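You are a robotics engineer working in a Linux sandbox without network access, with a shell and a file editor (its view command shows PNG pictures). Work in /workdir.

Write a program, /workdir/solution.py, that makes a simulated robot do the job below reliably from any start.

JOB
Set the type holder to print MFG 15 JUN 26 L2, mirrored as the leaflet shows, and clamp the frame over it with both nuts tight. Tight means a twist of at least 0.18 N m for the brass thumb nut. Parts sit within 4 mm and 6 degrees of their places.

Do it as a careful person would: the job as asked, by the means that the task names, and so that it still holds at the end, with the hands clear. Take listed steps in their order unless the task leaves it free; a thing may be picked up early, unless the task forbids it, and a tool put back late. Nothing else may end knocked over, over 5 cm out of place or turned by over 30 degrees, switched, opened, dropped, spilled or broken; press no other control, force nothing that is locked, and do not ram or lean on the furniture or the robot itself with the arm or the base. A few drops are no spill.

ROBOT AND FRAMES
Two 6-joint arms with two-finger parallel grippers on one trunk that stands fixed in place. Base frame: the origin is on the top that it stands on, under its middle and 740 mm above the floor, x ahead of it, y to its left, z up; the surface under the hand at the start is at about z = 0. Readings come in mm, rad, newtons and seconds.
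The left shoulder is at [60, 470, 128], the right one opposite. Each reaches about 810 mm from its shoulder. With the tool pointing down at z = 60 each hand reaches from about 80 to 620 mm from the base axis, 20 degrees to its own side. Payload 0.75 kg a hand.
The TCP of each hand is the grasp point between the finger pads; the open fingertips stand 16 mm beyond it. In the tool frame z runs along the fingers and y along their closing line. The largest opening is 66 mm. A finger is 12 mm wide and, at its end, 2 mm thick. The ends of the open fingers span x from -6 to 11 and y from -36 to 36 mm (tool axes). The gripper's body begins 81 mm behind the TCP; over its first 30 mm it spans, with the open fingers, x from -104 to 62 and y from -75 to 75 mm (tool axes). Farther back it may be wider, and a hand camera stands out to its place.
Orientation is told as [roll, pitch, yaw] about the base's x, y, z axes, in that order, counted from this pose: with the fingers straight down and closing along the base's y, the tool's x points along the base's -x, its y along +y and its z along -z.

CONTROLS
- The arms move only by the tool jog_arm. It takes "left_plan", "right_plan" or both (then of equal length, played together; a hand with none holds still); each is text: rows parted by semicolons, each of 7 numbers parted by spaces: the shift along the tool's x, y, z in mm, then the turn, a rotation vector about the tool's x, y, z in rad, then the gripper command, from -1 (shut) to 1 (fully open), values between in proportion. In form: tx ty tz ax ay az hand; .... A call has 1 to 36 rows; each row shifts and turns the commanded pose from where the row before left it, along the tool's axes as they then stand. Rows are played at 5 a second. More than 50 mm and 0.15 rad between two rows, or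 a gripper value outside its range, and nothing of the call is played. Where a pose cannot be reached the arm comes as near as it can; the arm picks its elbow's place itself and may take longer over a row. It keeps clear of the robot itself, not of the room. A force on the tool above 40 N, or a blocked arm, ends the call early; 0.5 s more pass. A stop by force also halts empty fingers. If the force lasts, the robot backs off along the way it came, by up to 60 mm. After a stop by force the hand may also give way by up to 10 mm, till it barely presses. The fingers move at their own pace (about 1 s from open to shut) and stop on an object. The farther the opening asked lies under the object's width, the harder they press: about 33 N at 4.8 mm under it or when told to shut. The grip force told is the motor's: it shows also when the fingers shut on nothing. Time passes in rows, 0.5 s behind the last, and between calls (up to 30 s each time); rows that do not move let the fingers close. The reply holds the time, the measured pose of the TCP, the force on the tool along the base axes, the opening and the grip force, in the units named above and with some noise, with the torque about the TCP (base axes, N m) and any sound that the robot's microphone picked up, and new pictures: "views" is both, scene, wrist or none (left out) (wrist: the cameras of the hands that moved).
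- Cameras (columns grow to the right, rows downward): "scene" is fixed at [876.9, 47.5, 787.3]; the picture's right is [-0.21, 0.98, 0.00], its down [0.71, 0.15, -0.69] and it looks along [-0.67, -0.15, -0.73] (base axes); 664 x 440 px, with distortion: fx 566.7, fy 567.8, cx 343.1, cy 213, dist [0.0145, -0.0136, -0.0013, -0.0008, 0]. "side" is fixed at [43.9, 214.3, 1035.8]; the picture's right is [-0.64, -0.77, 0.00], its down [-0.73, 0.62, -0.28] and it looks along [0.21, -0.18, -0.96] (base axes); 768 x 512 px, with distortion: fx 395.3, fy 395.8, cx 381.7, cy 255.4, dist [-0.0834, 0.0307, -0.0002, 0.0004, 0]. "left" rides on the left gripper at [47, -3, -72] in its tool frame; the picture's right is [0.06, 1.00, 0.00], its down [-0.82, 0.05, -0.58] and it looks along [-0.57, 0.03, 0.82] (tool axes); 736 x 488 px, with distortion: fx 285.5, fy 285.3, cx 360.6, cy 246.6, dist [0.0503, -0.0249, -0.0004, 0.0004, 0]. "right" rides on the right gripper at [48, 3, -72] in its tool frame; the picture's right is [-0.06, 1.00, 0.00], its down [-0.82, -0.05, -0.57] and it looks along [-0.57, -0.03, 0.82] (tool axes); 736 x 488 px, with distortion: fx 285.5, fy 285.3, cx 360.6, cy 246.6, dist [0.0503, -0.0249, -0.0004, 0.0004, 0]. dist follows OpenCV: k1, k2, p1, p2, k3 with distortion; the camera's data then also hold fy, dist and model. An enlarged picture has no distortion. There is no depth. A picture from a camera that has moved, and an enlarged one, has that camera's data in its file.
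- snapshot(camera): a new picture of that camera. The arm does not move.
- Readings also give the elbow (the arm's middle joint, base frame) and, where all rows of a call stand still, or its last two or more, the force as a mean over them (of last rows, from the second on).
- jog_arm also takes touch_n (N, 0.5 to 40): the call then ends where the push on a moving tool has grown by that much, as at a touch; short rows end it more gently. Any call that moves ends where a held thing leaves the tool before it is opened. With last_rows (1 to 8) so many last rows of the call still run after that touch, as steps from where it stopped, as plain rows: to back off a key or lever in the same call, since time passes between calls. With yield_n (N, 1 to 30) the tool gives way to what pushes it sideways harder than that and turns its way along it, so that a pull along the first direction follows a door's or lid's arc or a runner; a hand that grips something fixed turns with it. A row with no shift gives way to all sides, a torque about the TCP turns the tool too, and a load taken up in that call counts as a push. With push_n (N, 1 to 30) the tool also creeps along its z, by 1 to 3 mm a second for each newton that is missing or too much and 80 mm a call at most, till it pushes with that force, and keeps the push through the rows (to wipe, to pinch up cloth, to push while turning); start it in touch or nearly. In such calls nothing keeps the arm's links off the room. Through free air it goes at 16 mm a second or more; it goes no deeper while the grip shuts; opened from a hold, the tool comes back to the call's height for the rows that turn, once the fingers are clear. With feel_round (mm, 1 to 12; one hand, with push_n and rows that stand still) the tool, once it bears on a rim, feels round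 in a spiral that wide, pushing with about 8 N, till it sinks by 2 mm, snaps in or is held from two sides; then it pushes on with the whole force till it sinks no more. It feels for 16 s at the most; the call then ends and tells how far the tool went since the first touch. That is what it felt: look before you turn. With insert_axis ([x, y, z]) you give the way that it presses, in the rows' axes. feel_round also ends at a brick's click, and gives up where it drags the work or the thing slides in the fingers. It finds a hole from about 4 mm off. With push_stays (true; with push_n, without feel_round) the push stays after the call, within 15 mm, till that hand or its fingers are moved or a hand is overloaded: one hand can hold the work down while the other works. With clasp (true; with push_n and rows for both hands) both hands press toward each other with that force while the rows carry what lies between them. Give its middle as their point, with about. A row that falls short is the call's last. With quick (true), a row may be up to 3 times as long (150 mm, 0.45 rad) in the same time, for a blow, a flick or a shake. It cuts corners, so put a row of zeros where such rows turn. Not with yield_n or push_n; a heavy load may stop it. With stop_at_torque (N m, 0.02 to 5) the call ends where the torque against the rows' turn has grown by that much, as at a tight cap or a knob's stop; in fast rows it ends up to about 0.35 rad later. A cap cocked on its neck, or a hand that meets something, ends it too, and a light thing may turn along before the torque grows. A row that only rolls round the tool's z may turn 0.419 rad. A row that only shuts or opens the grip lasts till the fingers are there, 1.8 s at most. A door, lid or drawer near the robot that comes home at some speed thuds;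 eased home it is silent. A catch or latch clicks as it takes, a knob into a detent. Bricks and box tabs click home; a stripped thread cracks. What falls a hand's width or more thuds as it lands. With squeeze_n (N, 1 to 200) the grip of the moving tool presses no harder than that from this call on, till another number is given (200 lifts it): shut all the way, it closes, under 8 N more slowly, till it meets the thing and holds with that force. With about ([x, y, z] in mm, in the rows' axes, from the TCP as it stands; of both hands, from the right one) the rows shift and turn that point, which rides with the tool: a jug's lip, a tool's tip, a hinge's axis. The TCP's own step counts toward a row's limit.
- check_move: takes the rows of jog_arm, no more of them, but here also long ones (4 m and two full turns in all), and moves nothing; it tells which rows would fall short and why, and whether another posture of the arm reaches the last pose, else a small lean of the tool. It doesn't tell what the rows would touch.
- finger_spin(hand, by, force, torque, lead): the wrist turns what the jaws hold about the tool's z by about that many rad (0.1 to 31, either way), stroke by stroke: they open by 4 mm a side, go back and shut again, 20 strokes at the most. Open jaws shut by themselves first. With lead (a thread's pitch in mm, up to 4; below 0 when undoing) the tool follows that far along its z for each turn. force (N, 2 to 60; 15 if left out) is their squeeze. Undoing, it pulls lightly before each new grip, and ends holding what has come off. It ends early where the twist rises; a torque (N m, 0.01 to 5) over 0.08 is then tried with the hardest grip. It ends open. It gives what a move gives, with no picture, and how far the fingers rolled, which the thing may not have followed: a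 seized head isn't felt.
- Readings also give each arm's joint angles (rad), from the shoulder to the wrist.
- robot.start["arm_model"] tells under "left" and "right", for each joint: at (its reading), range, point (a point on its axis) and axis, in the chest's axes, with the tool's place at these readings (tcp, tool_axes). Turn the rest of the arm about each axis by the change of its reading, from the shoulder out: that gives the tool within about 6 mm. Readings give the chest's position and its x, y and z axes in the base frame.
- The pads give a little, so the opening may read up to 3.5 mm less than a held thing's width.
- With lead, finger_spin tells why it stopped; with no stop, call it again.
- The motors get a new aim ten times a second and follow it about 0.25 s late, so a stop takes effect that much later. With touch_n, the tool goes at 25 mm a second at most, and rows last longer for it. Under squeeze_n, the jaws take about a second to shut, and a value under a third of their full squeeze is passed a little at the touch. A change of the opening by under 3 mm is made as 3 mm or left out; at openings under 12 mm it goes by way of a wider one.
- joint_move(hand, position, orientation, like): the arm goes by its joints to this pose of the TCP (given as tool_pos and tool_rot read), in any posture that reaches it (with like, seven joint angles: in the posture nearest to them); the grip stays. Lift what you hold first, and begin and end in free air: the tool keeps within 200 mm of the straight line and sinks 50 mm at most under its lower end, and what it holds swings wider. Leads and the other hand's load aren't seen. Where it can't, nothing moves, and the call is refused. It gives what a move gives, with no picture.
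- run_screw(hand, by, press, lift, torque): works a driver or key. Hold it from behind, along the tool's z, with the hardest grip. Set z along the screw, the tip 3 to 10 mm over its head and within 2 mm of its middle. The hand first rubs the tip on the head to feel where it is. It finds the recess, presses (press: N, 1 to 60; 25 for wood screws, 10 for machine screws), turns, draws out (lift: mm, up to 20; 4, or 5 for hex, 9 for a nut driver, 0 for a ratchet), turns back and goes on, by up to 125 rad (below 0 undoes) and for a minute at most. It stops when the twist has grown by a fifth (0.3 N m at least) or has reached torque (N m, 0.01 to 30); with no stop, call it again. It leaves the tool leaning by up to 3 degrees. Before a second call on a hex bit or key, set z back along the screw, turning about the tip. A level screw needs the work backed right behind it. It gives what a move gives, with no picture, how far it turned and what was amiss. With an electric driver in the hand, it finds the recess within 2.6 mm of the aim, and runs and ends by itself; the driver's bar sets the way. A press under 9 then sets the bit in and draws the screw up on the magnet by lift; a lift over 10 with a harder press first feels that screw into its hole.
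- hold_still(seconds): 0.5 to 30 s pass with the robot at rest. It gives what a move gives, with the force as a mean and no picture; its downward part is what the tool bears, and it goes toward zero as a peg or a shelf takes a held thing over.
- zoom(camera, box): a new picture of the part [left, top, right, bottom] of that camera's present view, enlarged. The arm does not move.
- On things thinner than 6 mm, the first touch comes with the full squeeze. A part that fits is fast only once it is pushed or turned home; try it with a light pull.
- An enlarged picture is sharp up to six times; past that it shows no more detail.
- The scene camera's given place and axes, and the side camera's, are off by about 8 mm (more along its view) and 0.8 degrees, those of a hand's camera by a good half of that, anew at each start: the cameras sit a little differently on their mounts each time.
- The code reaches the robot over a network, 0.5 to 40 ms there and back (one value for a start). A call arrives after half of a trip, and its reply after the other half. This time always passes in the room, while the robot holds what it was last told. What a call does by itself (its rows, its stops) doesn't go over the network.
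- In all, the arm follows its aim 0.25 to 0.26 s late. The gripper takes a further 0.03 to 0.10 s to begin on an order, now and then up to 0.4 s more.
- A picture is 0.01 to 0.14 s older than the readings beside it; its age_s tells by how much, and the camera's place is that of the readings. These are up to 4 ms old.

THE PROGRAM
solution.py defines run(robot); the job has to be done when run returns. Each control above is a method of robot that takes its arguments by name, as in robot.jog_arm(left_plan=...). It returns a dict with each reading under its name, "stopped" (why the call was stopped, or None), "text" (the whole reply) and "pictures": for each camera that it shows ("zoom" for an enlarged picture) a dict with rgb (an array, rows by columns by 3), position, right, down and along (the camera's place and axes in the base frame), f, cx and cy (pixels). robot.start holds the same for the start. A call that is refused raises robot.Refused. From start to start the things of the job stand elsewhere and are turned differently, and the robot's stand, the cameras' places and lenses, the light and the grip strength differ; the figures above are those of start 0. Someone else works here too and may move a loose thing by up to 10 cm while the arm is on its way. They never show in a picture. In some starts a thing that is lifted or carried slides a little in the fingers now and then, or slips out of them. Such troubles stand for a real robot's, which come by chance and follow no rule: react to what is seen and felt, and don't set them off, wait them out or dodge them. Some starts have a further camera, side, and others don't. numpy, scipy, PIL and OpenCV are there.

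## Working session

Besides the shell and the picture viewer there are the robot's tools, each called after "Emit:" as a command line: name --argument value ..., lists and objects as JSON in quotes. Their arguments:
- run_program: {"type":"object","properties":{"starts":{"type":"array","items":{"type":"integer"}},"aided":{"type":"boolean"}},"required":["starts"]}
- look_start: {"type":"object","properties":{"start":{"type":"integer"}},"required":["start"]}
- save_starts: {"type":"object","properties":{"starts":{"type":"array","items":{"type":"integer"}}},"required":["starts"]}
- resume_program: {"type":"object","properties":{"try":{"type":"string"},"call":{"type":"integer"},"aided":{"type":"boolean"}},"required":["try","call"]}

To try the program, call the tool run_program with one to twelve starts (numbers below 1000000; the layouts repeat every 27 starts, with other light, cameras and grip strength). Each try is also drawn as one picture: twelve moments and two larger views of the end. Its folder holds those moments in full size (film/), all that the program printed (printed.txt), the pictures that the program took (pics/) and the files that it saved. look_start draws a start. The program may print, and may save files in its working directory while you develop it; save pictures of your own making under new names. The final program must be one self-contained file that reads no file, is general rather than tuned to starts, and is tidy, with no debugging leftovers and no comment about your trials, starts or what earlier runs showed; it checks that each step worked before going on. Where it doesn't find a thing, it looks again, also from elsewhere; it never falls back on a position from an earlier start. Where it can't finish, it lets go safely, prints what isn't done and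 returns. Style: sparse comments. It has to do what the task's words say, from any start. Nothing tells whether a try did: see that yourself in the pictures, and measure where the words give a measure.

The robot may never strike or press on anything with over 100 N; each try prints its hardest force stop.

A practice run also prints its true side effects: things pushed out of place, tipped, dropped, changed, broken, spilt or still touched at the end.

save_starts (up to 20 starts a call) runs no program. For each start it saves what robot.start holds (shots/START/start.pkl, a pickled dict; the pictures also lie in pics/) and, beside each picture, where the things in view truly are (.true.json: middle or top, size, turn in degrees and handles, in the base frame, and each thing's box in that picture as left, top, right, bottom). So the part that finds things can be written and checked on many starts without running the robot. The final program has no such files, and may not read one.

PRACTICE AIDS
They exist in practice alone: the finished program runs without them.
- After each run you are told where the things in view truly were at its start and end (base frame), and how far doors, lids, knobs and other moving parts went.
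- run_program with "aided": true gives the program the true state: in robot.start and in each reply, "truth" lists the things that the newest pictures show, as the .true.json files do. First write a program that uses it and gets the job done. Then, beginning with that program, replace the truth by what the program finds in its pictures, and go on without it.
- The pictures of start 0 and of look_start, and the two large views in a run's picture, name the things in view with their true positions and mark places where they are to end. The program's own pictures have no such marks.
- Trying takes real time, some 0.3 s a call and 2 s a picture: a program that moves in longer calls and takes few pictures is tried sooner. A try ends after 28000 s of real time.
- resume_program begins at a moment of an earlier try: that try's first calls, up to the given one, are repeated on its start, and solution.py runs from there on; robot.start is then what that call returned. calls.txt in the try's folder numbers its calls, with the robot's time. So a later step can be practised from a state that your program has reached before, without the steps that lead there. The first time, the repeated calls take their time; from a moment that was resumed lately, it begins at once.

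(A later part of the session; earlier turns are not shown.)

```bash
cd /workdir && cat src/35_find.py src/40_arm.py
```

```text
RED, GREEN = (1, -2, 1), (-1, 2, -1)
GLYPH_SCALE, GLYPH_WINDOW, GLYPH_TURNS = 1.5, 64, 72


def blobs(mask, scale):
    """Each blob's window, its own mask in that window and its area."""
    count, labels, stats, _ = cv2.connectedComponentsWithStats(mask.astype(np.uint8))
    for k in range(1, count):
        x, y, width, height, area = stats[k]
        window = slice(y, y + height), slice(x, x + width)
        yield window, labels[window] == k, area / scale ** 2


def standard(patch):
    patch = cv2.GaussianBlur(patch.astype(np.float32), (0, 0), 0.6 * GLYPH_SCALE).ravel()
    return unit(patch - patch.mean())


@lru_cache
def glyph_bank():
    """Every face at every turn about its red's middle: (name, yaw, middle) and the patterns."""
    keys, patterns = [], []
    for name in GLYPHS:
        outlines = glyph_outlines(name)
        moments = [cv2.moments(o.astype(np.float32)) for o in outlines]
        signs = [-np.sign(cv2.contourArea(o.astype(np.float32), True)) for o in outlines]
        total = sum(s * np.array([m["m10"], m["m01"], m["m00"]]) for s, m in zip(signs, moments))
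        middle = total[:2] / total[2]
        for yaw in np.arange(GLYPH_TURNS) * 2 * np.pi / GLYPH_TURNS:
            turn, image = rot(Z * yaw)[:2, :2], np.zeros((4 * GLYPH_WINDOW,) * 2, np.uint8)
            cv2.fillPoly(image, [np.rint((o - middle) @ turn.T * 4 * GLYPH_SCALE + 2 * GLYPH_WINDOW - 0.5).astype(np.int32)
                                 for o in outlines], 255)
            keys.append((name, yaw, turn @ middle))
            patterns.append(standard(cv2.resize(image, (GLYPH_WINDOW,) * 2, interpolation=cv2.INTER_AREA)))
    return keys, np.array(patterns)


def red_marks(picture, z):
    """The red marks that are wholly in view at level z, each as (middle, patch of its redness)."""
    red = picture.soft @ np.array(RED, np.float32) / (cv2.dilate(picture.soft[..., 0], np.ones((5, 5))) + 30)
    red, seen = picture.from_above(np.maximum(red, 0), z, GLYPH_SCALE)
    red = cv2.morphologyEx(cv2.GaussianBlur(red, (0, 0), 0.7), cv2.MORPH_TOPHAT, np.ones((15, 15)))
    marked = (red > 0.05) & (red > 0.35 * cv2.dilate(red, np.ones((15, 15))))
    border = cv2.dilate((~seen).astype(np.uint8), np.ones((3, 3))) > 0
    for window, own, area in blobs(cv2.dilate(marked.astype(np.uint8), np.ones((6, 6))), GLYPH_SCALE):
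        if 60 < area < 900 and max(own.shape) < 50 * GLYPH_SCALE and (own & border[window]).sum() < 12:
            patch = np.where(own, red[window], 0)
            patch = np.pad(np.clip(patch / np.percentile(patch[own], 90) - 0.25, 0, 0.75), 2).astype(np.float32)
            moments = cv2.moments(patch)
            middle = np.array([moments["m10"], moments["m01"]]) / moments["m00"]
            yield ((middle - 2 + (window[1].start, window[0].start)) / GLYPH_SCALE + TABLE_LOW,
                   cv2.getRectSubPix(patch, (GLYPH_WINDOW + 2,) * 2, tuple(middle)))


def find_sorts(picture, floors=(CASE_FLOOR,)):
    """The upright sorts in view, each as (name, pose, likeness), on the floor that fits it best."""
    keys, patterns = glyph_bank()
    shifts, found = [(1, 1), (0, 1), (2, 1), (1, 0), (1, 2)], []
    for floor in floors:
        for middle, patch in red_marks(picture, floor + SORT_HEIGHT - 0.7):
            likeness = patterns @ np.array([standard(patch[y:y + GLYPH_WINDOW, x:x + GLYPH_WINDOW]) for x, y in shifts]).T
            k, shift = np.unravel_index(likeness.argmax(), likeness.shape)
            name, yaw, offset = keys[k]
            if likeness.max() > 0.8:
                place = middle + (np.array(shifts[shift]) - 1) / GLYPH_SCALE - offset
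                found.append((name, flat(*place, floor, yaw), likeness.max()))
    found.sort(key=lambda sort: -sort[2])
    faces = [picture.on_level(picture.pixels(carry(T, Z * SORT_HEIGHT)), SORT_HEIGHT) for _, T, _ in found]
    return [sort for k, sort in enumerate(found) if all(norm(faces[k] - face) > 8 for face in faces[:k])]


def find_nuts(picture, level=0.0):
    """Fits of the nuts in view that lie at this level."""
    yellow = (picture.soft[..., :2].min(2) - picture.soft[..., 2]) / (picture.soft.max(2) + 30)
    above, _ = picture.from_above(yellow, level + 0.7 * NUT_HEIGHT, 1)
    green, found = picture.tint(GREEN), []

    def share(image, least, T, z, radius):
        ring = picture.pixels(carry(T, [point for point, _ in arc(0, 0, z, radius)]))
        return (picture.sample(ring, image) > least).mean()

    for window, own, area in blobs(cv2.morphologyEx((above > 0.2).astype(np.uint8), cv2.MORPH_OPEN, np.ones((4, 4))), 1):
        middle = np.argwhere(own).mean(0)[::-1] + (window[1].start, window[0].start) + TABLE_LOW
        guess = pose((*middle, level + NUT_HEIGHT))
        if 220 < area < 1300 and (level > 0 or share(green, 0.1, guess, -NUT_HEIGHT / 2, 27) > 0.3):
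            fit = Fit(picture, nut_edges, guess, [3, 3, 4, 0.01, 0.01, 1e-4]).search(2)
            if fit.score > (0.3 if level > 0 else 0.5) and share(yellow, 0.15, fit.pose, 0, 10) > 0.85:
                found.append(fit)
    return found


def find_bars(picture, z, width, most=4):
    """Poses at which something as long as the holder may lie on the green top."""
    scale = 0.25
    thing, _ = picture.from_above(np.clip(1.3 - picture.tint(GREEN) / 0.15, 0, 1), z, scale, 0.45)
    best, yaws = np.full(thing.shape, -1.0), np.zeros(thing.shape)
    y, x = np.mgrid[-38:39, -38:39] / scale
    for yaw in np.arange(-np.pi, 0, np.pi / 40):
        along, across = abs(x * np.cos(yaw) + y * np.sin(yaw)), abs(y * np.cos(yaw) - x * np.sin(yaw))
        inside = (along < 124) & (across < width / 2)
        around = (along < 146) & (across < width / 2 + 26) & ((along > 130) | (across > width / 2 + 6))
        value = cv2.filter2D(thing, -1, (inside / inside.sum() - around / around.sum()).astype(np.float32))
        best, yaws = np.maximum(best, value), np.where(value > best, yaw, yaws)
    found = []
    while len(found) < most and best.max() > 0.3:
        row, column = np.unravel_index(best.argmax(), best.shape)
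        found.append(flat(*(np.array([column, row]) / scale + TABLE_LOW), z, yaws[row, column]))
        cv2.circle(best, (int(column), int(row)), int(70 * scale), -1, -1)
    return found


def lightness(picture, T):
    """How light a bar's two ends are against the green top."""
    spots = picture.pixels(carry(T, [(x, y, 0) for x in (-100, -90, 90, 100) for y in (-14, 14)]))
    spots = spots[picture.shows(spots)]
    table = picture.soft[(picture.tint(GREEN) > 0.15) & (picture.free > 0)]
    return float(np.median(picture.sample(spots)) / np.median(table.mean(1))) if len(spots) and len(table) else np.nan


def find_bar(picture, model, z, width, light, slack):
    """The best fit of the holder (light) or the frame (dark); the camera may be turned by slack."""
    fits = []
    for guess in find_bars(picture, z - 0.1 * width, width):
        guess[2, 3] = z
        if (lightness(picture, guess) > 0.75) == light:
            fit = Fit(picture, model, guess, [12, 7, 5 + 150 * slack, slack, slack, 0.05]).search()
            if fit.score > 0.72 and fit.count > 70 and (lightness(picture, fit.pose) > 0.75) == light:
                fits.append(fit)
    return max(fits, key=lambda fit: fit.score * fit.count, default=None)


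def find_holder(picture, slack=0.015):
    return find_bar(picture, holder_edges, HOLDER_TOP, 76, True, slack)


def find_frame(picture, slack=0.015):
    return find_bar(picture, frame_edges, FRAME_RESTING, 40, False, slack)


class Trouble(Exception):
    """A step did not work."""


class OutOfReach(Trouble):
    pass


def pointing(place, yaw, tilt=0.0):
    """A tool pose with the fingers down; a positive tilt leans the hand to its camera's side."""
    return pose(place, rot(Z * yaw) @ FINGERS_DOWN @ rot(-Y * tilt))


def between(a, b, share, turn):
    return pose(a[:3, 3] + (b[:3, 3] - a[:3, 3]) * share, rot(turn * share) @ a[:3, :3])


class Chain:
    """An arm's kinematics."""

    JOINTS = [0, 1, 3, 4, 5, 6]

    def __init__(self, model, chest):
        self.zero = np.array(model["at"])[self.JOINTS]
        self.low, self.high = np.array(model["range"])[self.JOINTS].T
        self.points = carry(chest, np.array(model["point"])[self.JOINTS])
        self.axes = unit(np.array(model["axis"])[self.JOINTS]) @ chest[:3, :3].T
        self.tool = chest @ pose(model["tcp"], upright(model["tool_axes"]))
        self.shoulder = self.points[1]
        self.roll_sense = np.sign(self.axes[5] @ self.tool[:3, 2])

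    def links(self, joints):
        T, out = np.eye(4), []
        for point, axis, angle in zip(self.points, self.axes, joints - self.zero):
            turn = rot(axis * angle)
            T = T @ pose(point - turn @ point, turn)
            out.append(T)
        return np.array(out)

    def forward(self, joints):
        return self.links(joints)[-1] @ self.tool

    def solve(self, T, joints):
        for _ in range(40):
            links = self.links(joints)
            now = links[-1] @ self.tool
            axes = np.einsum("kij,kj->ki", links[:, :3, :3], self.axes)
            points = np.einsum("kij,kj->ki", links[:, :3, :3], self.points) + links[:, :3, 3]
            J = np.hstack([np.cross(axes, now[:3, 3] - points) / 300, axes]).T
            miss = np.r_[(T[:3, 3] - now[:3, 3]) / 300, rotvec(T[:3, :3] @ now[:3, :3].T)]
            if abs(miss).max() < 2e-5:
                return joints
            step = np.linalg.solve(J.T @ J + 1e-6 * np.eye(6), J.T @ miss)
            joints = joints + step * min(1, 0.35 / abs(step).max())
        return None

    def guess(self, T):
        """Joint angles from which solve finds the usual posture for this pose."""
        out = T[:3, 3] - 200 * T[:3, 2] - self.shoulder
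        home = self.tool[:3, 3] - self.shoulder
        swing = wrap(np.arctan2(out[1], out[0]) - np.arctan2(home[1], home[0])) * np.sign(self.axes[0, 2])
        joints = np.array([self.zero[0] + swing, 0.3, 1.4, 0, 1.4, 0])
        now = self.forward(joints)
        joints[5] = wrap(np.arctan2(T[:3, 0] @ now[:3, 1], T[:3, 0] @ now[:3, 0]) * self.roll_sense)
        return joints

    def wound(self, joints):
        """How far the wrist is turned clockwise from the middle of its range."""
        return joints[5] * self.roll_sense

    def room(self, joints):
        """How far the nearest joint is from its end."""
        if joints is None:
            return -1.0
        return min((joints - self.low - [0, 0, 0.1, 0, 0, 0]).min(), (self.high - joints).min())


class Arm:
    """One arm, moved in true poses: it makes up for its joints' friction and its readings' error."""

    def __init__(self, robot, side):
        start = robot.start
        self.robot, self.side = robot, side
        self.chain = Chain(start["arm_model"][side], pose(start["chest position"], upright(start["chest axes"])))
        self.easy_yaw = -np.sign(self.chain.shoulder[1]) * np.pi / 2
        self.offset, self.lean = np.zeros(3), np.eye(3)
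        self.told_mount = inv(self.chain.tool) @ Picture(start["pictures"][side]).told
        self.mount = self.told_mount
        self.note(start)
        self.opening = self.opened = min(self.width, 66.0)
        self.held = self.origin = None
        self.restart()

    def note(self, reply):
        turn = Rotation.from_euler("xyz", reply[self.side + "_tool_rot"]).as_matrix() @ FINGERS_DOWN
        self.reply, self.reading = reply, pose(reply[self.side + "_tool_pos"], turn)
        self.joints = np.array(reply[self.side + "_joint angles"])[Chain.JOINTS]
        self.width = reply[self.side + "_grip_width"]
        self.force = np.array(reply[self.side + "_force"])

    @property
    def pose(self):
        return self.as_true(self.reading)

    def as_true(self, T):
        return pose(T[:3, 3] + self.offset, self.lean @ T[:3, :3])

    def as_read(self, T):
        return pose(T[:3, 3] - self.offset, self.lean.T @ T[:3, :3])

    def correct(self, error):
        """Takes it that the hand truly is at error @ pose."""
        true = error @ self.pose
        self.offset, self.lean = true[:3, 3] - self.reading[:3, 3], true[:3, :3] @ self.reading[:3, :3].T

    def level_by(self, T, point=(0, 0, 0)):
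        """Corrects the readings by a thing that is seen at T and is known to be level. Gives its pose."""
        pivot = carry(T, point)
        error = pose(pivot, levelling(T[:3, 2])) @ pose(-pivot)
        self.correct(error)
        return error @ T

    def joints_for(self, T):
        return self.chain.solve(self.as_read(T), self.chain.guess(self.as_read(T)))

    def reaches(self, *poses, bend=0.6):
        """Whether the arm gets to these poses with its elbow bent by at least that much."""
        return all(self.chain.room(joints) > 0.04 and joints[2] > bend for joints in map(self.joints_for, poses))

    def present(self):
        joints = self.chain.solve(self.reading, self.joints)
        return self.joints if joints is None else joints

    def friction(self, joints):
        """How far each joint trails its command; at the shoulder that grows with the load."""
        out = norm((self.chain.forward(joints)[:3, 3] - self.chain.shoulder)[:2]) / 550
        return np.array([4.5, 3 + 9.5 * out ** 1.5, 6.5, 2.5, 1, 3]) * 1e-3

    def restart(self):
        """For when the robot has put the command back to where the arm stands."""
        self.goal = self.driven = self.present()
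        self.sag, self.play = np.zeros(6), np.zeros(6)

    def rebase(self):
        """For when the hand is free: what it trails its goal by is taken as sag."""
        now = self.present()
        self.sag, self.goal, self.driven = self.sag + self.driven - now, now, now

    def command(self):
        return self.chain.forward(self.driven + self.sag + self.play)

    def row(self, before, after):
        change = inv(before) @ after
        return " ".join(f"{v:.5f}" for v in (*change[:3, 3], *rotvec(change), self.opening / 33 - 1))

    def can_go(self, *stops):
        """Whether the arm gets through these poses without meeting the robot."""
        try:
            path = self.path(stops, 40.0)
        except OutOfReach:
            return False
        poses = [self.chain.forward(joints) for joints in [self.goal] + path[::-(len(path) // 12 + 1)][::-1]]
        plan = ";".join(self.row(a, b) for a, b in zip(poses, poses[1:]))
        return "short" not in self.robot.check_move(**{self.side + "_plan": plan})["text"]

    def path(self, stops, step):
        joints, out = self.goal, []
        for stop in stops:
            a, b = self.chain.forward(joints), self.as_read(stop)
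            turn = rotvec(b[:3, :3] @ a[:3, :3].T)
            for turn in (turn, turn - 2 * np.pi * unit(turn))[:1 + (norm(turn) > 1)]:
                rows = int(max(norm(b[:3, 3] - a[:3, 3]) / step, norm(turn) / min(step / 150, 0.133))) + 1
                shares = np.arange(1, rows + 1) / rows
                if rows > 3:
                    shares = np.r_[shares[0] / 3, shares[:-1], 1 - shares[0] / 3, 1]
                leg = [joints]
                for share in shares:
                    leg.append(self.chain.solve(between(a, b, share, turn), leg[-1]))
                    if self.chain.room(leg[-1]) < min(0.0, self.chain.room(joints)):
                        break
                else:
                    break
            else:
                raise OutOfReach(f"the {self.side} hand can't reach {np.round(stop[:3, 3])}")
            out, joints = out + leg[1:], leg[-1]
        return out

    def move(self, *stops, step=30.0, rest=1, opening=None, **options):
        """Goes on from the last goal through these poses. With options, a stop is no trouble and is told."""
        if opening is not None:
            self.opened, self.opening = self.opening or self.opened, opening
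        path, rows = self.path(stops, step), []
        for joints in path + [path[-1] if path else self.goal] * rest:
            before, change = self.command(), joints - self.driven
            moves = (abs(change) > 1.5e-3) | (change * self.play > 0)
            self.play = np.where(moves, np.sign(change) * self.friction(joints), self.play)
            self.goal, self.driven = joints, np.where(moves, joints, self.driven)
            after = self.command()
            turn = rotvec(after[:3, :3] @ before[:3, :3].T)
            poses = [before, between(before, after, 0.5, turn), after] if norm(turn) > 0.148 else [before, after]
            rows += [self.row(a, b) for a, b in zip(poses, poses[1:])]
        stop = ""
        for first in range(0, len(rows), 36):
            plan = {self.side + "_plan": ";".join(rows[first:first + 36])}
            self.note(self.robot.jog_arm(**plan, views="none", **options))
            stop = self.reply["stopped"] or ("short of its goal" if "short by" in self.reply["text"] else "")
            if "left the tool" in stop or self.width < 5:
                stop, self.origin = stop or ("" if self.origin is None else "nothing is held"), None
            if stop:
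                self.restart()
                if not options:
                    raise Trouble(f"the {self.side} hand: {stop}")
                break
        return stop

    def spin(self, place, point, angle, wobble=0.0, **options):
        """Turns the upright hand clockwise about its point, which stays at place or circles round it."""
        yaw = yaw_of(self.lean @ self.chain.forward(self.goal)[:3, :3] @ FINGERS_DOWN)
        shares = np.linspace(0, 1, int(abs(angle) / 0.13) + 2)[1:]
        circle = [wobble * np.sin(np.pi * s) ** 2 * rot(Z * 8 * np.pi * s)[0] for s in shares]
        return self.move(*(pointing(place + off, yaw - angle * s) @ pose(-point) for s, off in zip(shares, circle)),
                         step=20, **options)

    def settle(self, T, within=1.0, tries=5, step=30.0):
        """Moves through free air to T and corrects till it is there."""
        for _ in range(tries):
            miss = inv(T) @ self.pose
            if norm(miss[:3, 3]) < within and norm(rotvec(miss)) < 0.012 * max(within, 0.7):
                return
            self.rebase()
            self.move(T, step=step)

    def lower(self, most):
        """Goes straight down till the hand bears on something, and eases off. Tells whether it does."""
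        self.rebase()
        start = self.pose
        for depth in np.arange(5, most + 5, 5):
            before = self.pose[2, 3]
            self.move(shifted(start, -Z * depth), step=3)
            if depth > 5 and before - self.pose[2, 3] < 2.5:
                self.move(shifted(start, Z * (self.pose[2, 3] - start[2, 3] - 1)), step=3)
                return True
        return False

    def grip(self, opening):
        self.origin = None
        self.move(opening=opening, rest=2)
        return self.width

    def rise(self, by):
        self.rebase()
        self.move(shifted(self.pose, Z * by / 3), shifted(self.pose, Z * by), step=12)

    def look(self, point=None, span=0.0):
        """A picture from the hand's camera; with a point, an enlarged one of span mm around it."""
        if point is None:
            data = self.robot.snapshot(camera=self.side)["pictures"][self.side]
        else:
            wide = Picture(self.robot.start["pictures"][self.side], self.pose @ self.mount)
            size = np.array([wide.w, wide.h]) * np.clip(span * wide.scale(point) / wide.h, 1 / 6, 1)
            corner = np.clip(wide.pixels(point) - size / 2, 0, (wide.w, wide.h) - size)
            data = self.robot.zoom(camera=self.side, box=[int(v) for v in (*corner, *(corner + size))])
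            data = data["pictures"]["zoom"]
        picture = Picture(data)
        self.reading = picture.told @ inv(self.told_mount)
        picture.camera = self.pose @ self.mount
        picture.whole = picture.free
        picture.free = picture.without(*(carry(self.pose, finger_corners(self.width, side)) for side in (-1, 1)),
                                       grow=int(picture.K[0, 0] / 90))
        return picture

    def measure_load(self, picture, model, spread, pivot=(0, 0, 0)):
        """Fits the held thing, which may have slid and swung between the fingers. Gives the fit's score."""
        def fit(slide, swing):
            guess = pose(FINGERTIP + slide * Z, rot(Y * swing)) @ pose(-FINGERTIP) @ self.held
            return Fit(picture, model, self.pose @ guess, spread, pivot).search(3)

        still = fit(0, 0)
        slid = max((fit(slide, swing) for slide in (1, 5) for swing in (-0.2, 0, 0.2)), key=lambda fit: fit.score)
        best = slid if slid.score > still.score + 0.05 else still
        if best.score > 0.4:
            self.held = inv(self.pose) @ best.pose
        return best.score

    @property
    def load(self):
        return self.pose @ self.held

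    def calibrate(self, picture):
        """Finds the camera's true place on the hand from the fingers in its picture."""
        picture.camera = self.told_mount
        fits = [Fit(picture, finger_edges(self.width), pose(Z * z), [5, 4, 3, 0.01, 0.01, 0.01]).search(3)
                for z in (-5, 0, 5)]
        best = max(fits, key=lambda fit: fit.score)
        best = Fit(picture, best.model, pose(best.pose[:3, 3]), [5, 5, 5, 0.01, 0.01, 0.01]).refine()
        if best.score > 0.7:
            self.mount = inv(best.pose) @ self.told_mount
        return best.score
```

```bash
cd /workdir && cat src/50_bench.py src/60_sorts.py
```

```text
class Bench:
    """The two arms and what is known of the holder."""

    PARKS = {"left": pointing((250, 330, 240), -0.6), "right": pointing((250, -340, 240), 0.6)}

    def __init__(self, robot):
        self.robot = robot
        self.left, self.right = Arm(robot, "left"), Arm(robot, "right")
        self.holder = None
        self.row = []
        self.rng, self.setbacks, self.problem = np.random.default_rng(0), 0, None

    def prepare(self):
        for arm in (self.right, self.left):
            seen = arm.calibrate(Picture(self.robot.start["pictures"][arm.side]))
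            self.park(arm)
            if seen < 0.85 and arm.calibrate(Picture(self.robot.snapshot(camera=arm.side)["pictures"][arm.side])) < 0.7 > seen:
                raise Trouble(f"the {arm.side} camera doesn't show its fingers")
        self.locate_holder()

    def park(self, arm):
        self.travel(arm, self.PARKS[arm.side], 150, within=30)

    def withdraw(self):
        self.free_hands()
        self.park(self.left)
        self.park(self.right)

    def other(self, arm):
        return self.left if arm is self.right else self.right

    def clear_for(self, arm):
        idle = self.other(arm)
        if norm((idle.pose - self.PARKS[idle.side])[:3, 3]) > 50:
            self.park(idle)

    @staticmethod
    def way(arm, T, height):
        """The stops on the way to T with the TCP at least this high."""
        if norm((T - arm.pose)[:2, 3]) < 20 and norm(rotvec(inv(T) @ arm.pose)) < 0.3:
            return [T]
        return [shifted(P, Z * (height - P[2, 3])) for P in (arm.pose, T) if P[2, 3] < height - 2] + [T]

    def travel(self, arm, T, height, within=3.0, step=30.0):
        arm.rebase()
        arm.move(*self.way(arm, T, height), step=step)
        if norm((T - arm.pose)[:3, 3]) > within:
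            arm.settle(T, within, 3)

    def can_take(self, arm, grasp, height, bend=0.8):
        """Whether the arm can come down to this grasp, with room to spare towards its base."""
        inward = 14 * unit((arm.chain.shoulder - grasp[:3, 3]) * (1, 1, 0)) - 6 * Z
        return (arm.reaches(grasp, shifted(grasp, Z * 60), bend=bend)
                and arm.can_go(*self.way(arm, shifted(grasp, Z * 60), height), shifted(grasp, inward)))

    @staticmethod
    def take(arm, grasp, thing):
        """Comes down to the grasp, shuts the fingers on the thing and lifts it a little."""
        arm.settle(shifted(grasp, Z * 9), 1.5, 2, step=10)
        arm.settle(grasp, 1.3, 3, step=6)
        if norm((grasp - arm.pose)[:3, 3] / (3, 3, 5)) > 1:
            raise Trouble("the fingers didn't get to their place")
        arm.held = inv(arm.pose) @ thing
        arm.held[1, 3] = 0
        arm.grip(0)
        arm.origin = arm.as_read(thing)
        arm.move(shifted(grasp, Z * 14), step=6)

    def put_down(self, arm, grasp, height):
        """Sets the load down with the hand at this pose. Gives the pose in which it was left."""
        self.travel(arm, shifted(grasp, Z * 18), height, step=25)
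        if not arm.lower(40):
            raise Trouble("the table wasn't felt")
        landed = arm.load
        arm.grip(arm.opened)
        arm.rise(50)
        return landed

    def free_hands(self):
        """Puts back what a hand still carries, lets go of anything else and lifts the hands."""
        for arm in (self.left, self.right):
            if arm.origin is not None:
                self.put_down(arm, arm.as_true(arm.origin) @ inv(arm.held), 110)
            elif arm.opening == 0:
                arm.grip(arm.opened)
            if arm.pose[2, 3] < 120:
                arm.rise(130 - arm.pose[2, 3])
            if arm.opening < 36:
                arm.grip(36)

    @staticmethod
    def viewpoint(arm, x, y, z):
        """The upright pose nearest to this place that the arm reaches with ease."""
        inward = unit((arm.chain.shoulder - (x, y, z)) * (1, 1, 0))
        poses = (pointing((x, y, z) + shift * inward, 0) for shift in (*range(0, 200, 15), *range(-20, -160, -20)))
        return next((T for T in poses if arm.reaches(T, bend=0.7)), pointing((x, y, z), 0))

    def overview(self, arm, x, y, z=240):
        self.clear_for(arm)
        x, y = (x, y) + self.rng.uniform(-20, 20, 2) * (self.setbacks > 0)
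        self.travel(arm, self.viewpoint(arm, x, y, z), 150, within=20)
        return self.look_past_holder(arm)

    def clearance(self, T, opening, wall):
        """How far the hand stays from the holder and the mast, and its body from what leans back from x = wall."""
        points = carry(T, hand_points(opening))
        local = abs(carry(inv(self.holder), points))
        local[:, 2] = points[:, 2]
        holder = min(np.linalg.norm(np.maximum(local - size, 0), axis=1).min() for size in ((126, 40, 8), (126, 22, 56)))
        mast = (np.linalg.norm(points[:, :2], axis=1) - np.where(points[:, 2] < 75, 48, 28)).min()
        body = points[hand_points(opening)[:, 2] < -80]
        return min(holder, mast, (wall + 0.7 * body[:, 2] - body[:, 0]).min())

    @staticmethod
    def wall(picture, T):
        """The x from which on something tall, such as the leaflet, may stand near this place."""
        green, seen = picture.from_above(picture.tint(GREEN), 0, 0.25)
        light, _ = picture.from_above(picture.soft.min(2), 0, 0.25)
        pale = seen & (green < 0.05) & (light > np.median(light[green > 0.1]))
        cells = np.argwhere(cv2.morphologyEx(pale.astype(np.uint8), cv2.MORPH_OPEN, np.ones((7, 7))))[:, ::-1] * 4.0 + TABLE_LOW
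        near = cells[(abs(cells[:, 1] - T[1, 3]) < 130) & (cells[:, 0] > 320), 0]
        return max(near.min(initial=min(T[0, 3] + 35, 400)), 330)

    @staticmethod
    def bare_spots(picture, room):
        """Places on the table with so much bare top around them."""
        green, _ = picture.from_above(picture.tint(GREEN), 0, 0.5)
        bare = cv2.morphologyEx((green > 0.08).astype(np.uint8), cv2.MORPH_CLOSE, np.ones((2, 2)))
        distance = 2 * cv2.distanceTransform(np.pad(bare, 1), cv2.DIST_L2, 5)[1:-1, 1:-1]
        return np.argwhere(distance[::5, ::5] > room)[:, ::-1] * 10.0 + TABLE_LOW

    def fixed_pictures(self):
        for camera in ("scene", "side"):
            if camera in self.robot.start["pictures"]:
                yield Picture(self.robot.snapshot(camera=camera)["pictures"][camera])

    def locate_holder(self):
        """Takes the holder's yaw from a fixed camera and its place from the left hand's."""
        arm = self.left
        rough = next(filter(None, map(find_holder, self.fixed_pictures())), None)
        middle = rough.pose[:2, 3] if rough else np.array([240.0, -20.0])
        for aside in ((0, 40), (-50, 60), (60, 60)):
            self.travel(arm, self.viewpoint(arm, *(middle + aside), 200), 200, within=15)
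            fit = find_holder(arm.look(), 0.05)
            if fit:
                break
        else:
            raise Trouble("the holder wasn't found")
        level = levelling(fit.pose[:3, 2]) @ fit.pose[:3, :3]
        yaw = yaw_of(rough.pose if rough else level)
        reach = rot(Z * yaw) @ fit.pose[:3, :3].T @ (fit.pose - arm.pose)[:3, 3]
        self.holder = flat(*(arm.pose[:3, 3] + reach)[:2], HOLDER_TOP, yaw)
        arm.correct(self.holder @ inv(fit.pose))

    def above_holder(self, arm):
        self.clear_for(arm)
        x, y = self.holder[:2, 3]
        self.travel(arm, self.viewpoint(arm, x, y + 0.1 * arm.chain.shoulder[1], 190), 150, within=20)

    def take_bearings(self, arm):
        """Corrects an arm's readings by a look at the holder from well above."""
        self.above_holder(arm)
        self.sight_holder(arm, 12)

    def in_holder(self, u, v=0.0, z=0.0):
        return self.holder @ pose((u, v, z))

    def beside_holder(self, T):
        return bool((abs(carry(inv(self.holder), T[:3, 3])[:2]) > (126, 36)).any())

    def look_past_holder(self, arm, *zoom):
        picture = arm.look(*zoom)
        picture.free = picture.without(carry(self.holder, block(-126, 126, -40, 40, -36, -28)),
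                                       carry(self.holder, block(-126, 126, -22, 22, -28, 18)), grow=0)
        return picture

    def row_bodies(self):
        return [carry(self.in_holder(u, 0, -SLOT_DEPTH), sort_corners(name)) for name, u in self.row]

    def sight_holder(self, arm, spread, *bodies, model=None):
        """Corrects the arm's readings by a look at the holder; bodies hide parts of it."""
        picture = arm.look()
        turn = 0.004 + spread / 300
        free = picture.without(*bodies, *([] if model else self.row_bodies()))
        fit = Fit(picture, model or holder_edges, self.holder, [spread, spread, spread, turn, turn, turn],
                  carry(inv(self.holder), arm.pose[:3, 3]), free).search()
        if fit.score < 0.5 or fit.count < 40:
            raise Trouble("the holder wasn't seen clearly")
        arm.correct(self.holder @ inv(fit.pose))
        picture.camera = arm.pose @ arm.mount
        return picture

    def read_line(self, arm):
        """Measures where the sorts stand in the slot."""
        picture = arm.look(self.holder[:3, 3], 200)
        seen = Fit(picture, holder_edges, self.holder, [2, 2, 2, 0.01, 0.01, 0.01], free=picture.without(*self.row_bodies()))
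        seen = seen.search(2).pose
        for k, (name, u) in enumerate(self.row):
            fit = Fit(picture, lambda eye: glyph_edges(eye, name), seen @ pose((u, 0, -SLOT_DEPTH)),
                      [1.5, 0.6, 0.2, 0.003, 0.003, 0.02], (0, 0, SORT_HEIGHT)).search(2)
            if fit.score < 0.4:
                raise Trouble(f"{name} isn't seen in the line")
            self.row[k] = name, u + fit.change[0]


class Compositor:
    """Sets the line with the left hand."""

    OPEN, CARRY = 36.0, 100.0
    VIEWS = [(170, 250), (300, 250), (110, 300), (230, 350), (350, 140), (150, 110), (370, 340), (100, 190)]

    def __init__(self, bench):
        self.bench, self.arm = bench, bench.left
        self.known = []
        self.case_yaw = -np.pi / 2

    def survey(self, x, y):
        arm = self.arm
        zooms = []
        for middle, _ in list(red_marks(self.bench.overview(arm, x, y, 220), CASE_FLOOR + SORT_HEIGHT)):
            spot = np.r_[middle, CASE_FLOOR + SORT_HEIGHT]
            if len(zooms) < 6 and not any(zoom.shows(zoom.pixels(spot + block(-24, 24, -24, 24, 0, 0))).all() for zoom in zooms):
                zooms.append(self.bench.look_past_holder(arm, spot, 170))
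                for sort in find_sorts(zooms[-1]):
                    self.remember(*sort)
        yaws = [yaw_of(T) for name, T, _ in self.known if name != "1"]
        if yaws:
            self.case_yaw = min(yaws, key=lambda yaw: abs(wrap(np.array(yaws) - yaw)).sum())

    def locate(self, name):
        """Where a sort of that name stands; it looks from more places till it has seen one."""
        least = 0 if any(sort[0] == name for sort in self.known) else 2
        for count, view in enumerate(self.VIEWS + [None]):
            seen = [sort for sort in self.known if sort[0] == name]
            if seen and count >= least:
                return self.facing(name, max(seen, key=lambda sort: sort[2])[1])
            if view:
                self.survey(*view)
        raise Trouble(f"{name} wasn't found")

    def remember(self, name, T, likeness):
        if not any(norm((T - other)[:2, 3]) < 15 and before > likeness for _, other, before in self.known):
            self.forget(T)
            self.known.append((name, T, likeness))

    def forget(self, T):
        self.known = [sort for sort in self.known if norm((T - sort[1])[:2, 3]) > 15]

    def facing(self, name, T):
        """The 1 looks the same turned round, so it is taken to stand like the others."""
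        turned = name == "1" and abs(wrap(yaw_of(T) - self.case_yaw)) > np.pi / 2
        return T @ flat(0, 0, 0, np.pi * turned)

    @staticmethod
    def hold(name, tilt):
        """The hand's pose in a sort's frame."""
        return pointing((-2.5 if len(name) == 1 else 0, 0, 17), 0, tilt) @ pose(-FINGERTIP)

    def free_end(self):
        name, u = self.bench.row[-1] if self.bench.row else (None, SLOT_END)
        return u - (sort_width(name) / 2 if name else 0)

    def measure(self, name, guess, spread, span=60):
        picture = self.arm.look(carry(guess, (0, 0, 20)), span)
        return Fit(picture, sort_edges(name), guess, spread, (0, 0, 24)).search(3)

    def pick(self, name, rough, hold):
        arm = self.arm
        arm.opening = self.OPEN
        self.bench.travel(arm, shifted(rough @ hold, Z * 60), self.CARRY, within=6)
        picture = arm.look(carry(rough, (0, 0, 25)), 130)
        near = [self.facing(name, T) for seen, T, _ in find_sorts(picture, rough[2, 3] + np.array([0, -10, 10])) if seen == name]
        self.forget(rough)
        T = min(near, key=lambda T: norm((T - rough)[:2, 3]), default=None)
        if T is None or abs(wrap(yaw_of(T) - yaw_of(rough))) > 0.4:
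            raise Trouble(f"{name} isn't where it was")
        fit = Fit(picture, sort_edges(name), T, [3, 3, 5, 0.04, 0.04, 0.06], (0, 0, SORT_HEIGHT)).search(3)
        if fit.score > 0.55:
            T = pose(fit.pose[:3, 3], rot(Z * yaw_of(fit.pose)))
        arm.settle(shifted(T @ hold, Z * 22), 2.5, 2)
        fit = self.measure(name, T, [3, 3, 3, 0.025, 0.025, 0.06])
        if fit.score < 0.55:
            raise Trouble(f"{name} wasn't seen clearly")
        T = arm.level_by(fit.pose, (0, 0, 24))
        self.bench.take(arm, T @ hold, T)
        arm.held[:3, :3] = hold[:3, :3].T
        self.check_held(name, hold)

    def check_held(self, name, hold):
        arm = self.arm
        if not 12.5 < arm.width < 19:
            raise Trouble(f"{name} isn't in the fingers")
        picture = arm.look(carry(arm.load, (0, 0, 19)), 64)
        if arm.measure_load(picture, sort_edges(name), [2, 1, 2, 0.015, 0.08, 0.015], (0, 0, 24)) < 0.45:
            raise Trouble(f"{name} isn't seen in the fingers")
        slide = carry(inv(arm.held), FINGERTIP) - carry(hold, FINGERTIP)
        if abs(slide).max() > 6 or norm(rotvec(arm.held @ hold)) > 0.16:
            raise Trouble(f"{name} has slid in the fingers")

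    def insert(self, name, hold, side):
        """Dips one edge of the foot into the slot, brings it to the wall and rights it on the way down."""
        arm, bench = self.arm, self.bench
        half = sort_width(name) / 2
        home = self.free_end() - half
        last = home - half + SLOT_END < 8
        u = home - (4 if last else 5.5)

        def at(u, inside, depth, roll=0.15):
            edge = bench.in_holder(u, side * (SLOT_SIDE - inside), -depth)
            return edge @ pose(turn=rot(-X * side * roll)) @ pose((0, -side * FOOT_SIDE, 0)) @ inv(arm.held)

        def edge():
            return carry(inv(bench.holder) @ arm.load, (0, side * FOOT_SIDE, 0)) * (1, 1, -1)

        bench.travel(arm, at(u, 3.5, -34), self.CARRY, 8, step=25)
        self.check_held(name, hold)
        bench.sight_holder(arm, 5, carry(arm.load, sort_corners(name)))
        arm.settle(at(u, 3.5, -23), 1.8, 3, step=12)
        arm.settle(at(u, 3.5, -7), 1.8, 2, step=8)
        bench.sight_holder(arm, 1, carry(arm.load, sort_corners(name)))
        arm.settle(at(u, 3.5, -4), 1.5, 3, step=5)
        if last:
            u = home + 0.3
            arm.move(at(u + 1.5, 3.5, -4), at(u, 3.5, -3), step=2)
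        for depth in (3.5, 6, 8):
            arm.move(at(u, 3.5, depth), step=2.5)
            if edge()[2] > 1.8:
                break
        arm.move(at(u, -4, depth), at(u, -4, depth + 3, 0.08), at(u, -2, 10, 0), at(u, 0.45, 14, 0), step=2.5)
        if edge()[2] < SLOT_DEPTH - 2:
            arm.move(at(u, 0.45, 15, 0), at(u - 1, -2, 16, 0), at(u, 2.5, 16, 0), at(u, 0.45, 15, 0), step=2)
        if edge()[2] < SLOT_DEPTH - 2:
            arm.move(at(u, 0.45, -25, 0), step=8)
            return False
        arm.move(at(u, 0.45, 11.5, 0), at(home + 3, 0.45, 11.5, 0), step=2.5)
        u = edge()[0]
        arm.move(at(u, 0.45, 12.5, 0), step=2)
        arm.grip(28)
        arm.rise(45)
        bench.row.append((name, u))
        return True

    def setting_hold(self, name, T):
        """A hold with which the sort can both be taken and be set, if there is one."""
        home = self.bench.in_holder(self.free_end() - sort_width(name) / 2 + 4, 0, -SLOT_DEPTH)
        for bend in (1.1, 0.88):
            for tilt in (0.2, 0.3, 0.1, 0.4, 0.0, 0.5):
                hold = self.hold(name, tilt)
                if self.arm.reaches(home @ hold, bend=bend) and self.bench.can_take(self.arm, T @ hold, self.CARRY):
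                    return hold
        return None

    def restage(self, name, T):
        """Stands a sort that is awkward to take on a bare spot, turned as it will be set."""
        arm, bench = self.arm, self.bench
        holds = [flat(0, 0, 0, turn) @ self.hold(name, tilt)
                 for turn in (0, np.pi) for tilt in (0, -0.15, 0.15, -0.3, 0.3, -0.45, 0.45)]
        spots = np.vstack([bench.bare_spots(bench.overview(arm, x, 230), 42) for x in (130, 330)])
        spots = spots[np.argsort(np.linalg.norm(spots - (220, 200), axis=1))][:120:3]
        for hold in holds:
            if bench.can_take(arm, T @ hold, self.CARRY):
                for spot in spots:
                    stage = flat(*spot, 0, yaw_of(bench.holder))
                    if (bench.clearance(stage @ hold, self.OPEN, 400) > 15 and bench.can_take(arm, stage @ hold, self.CARRY)
                            and self.setting_hold(name, stage) is not None):
                        self.pick(name, T, hold)
                        return bench.put_down(arm, stage @ inv(arm.held), self.CARRY)
        raise Trouble(f"{name} is out of reach")

    def set_sort(self, name):
        arm, bench = self.arm, self.bench
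        arm.opening = self.OPEN
        T = self.locate(name)
        hold = self.setting_hold(name, T)
        if hold is None:
            T = self.restage(name, T)
            hold = self.setting_hold(name, T)
        self.pick(name, T, hold)
        if not any(self.insert(name, hold, side) for side in (1, -1, 1)):
            raise Trouble(f"{name} didn't go into the slot")

    def check_set(self, name):
        """Looks whether the newest sort stands in the slot, and where."""
        arm, bench = self.arm, self.bench
        bench.sight_holder(arm, 2)
        fit = self.measure(name, bench.in_holder(bench.row[-1][1], 0, -SLOT_DEPTH), [2, 0.5, 1, 0.02, 0.02, 0.02])
        bench.row.pop()
        if fit.score < 0.35:
            raise Trouble(f"{name} isn't seen in the slot")
        bench.row.append((name, (inv(bench.holder) @ fit.pose)[0, 3]))

    def step(self, index):
        if len(self.bench.row) == index:
            self.set_sort(LINE[index])
        self.check_set(LINE[index])
```

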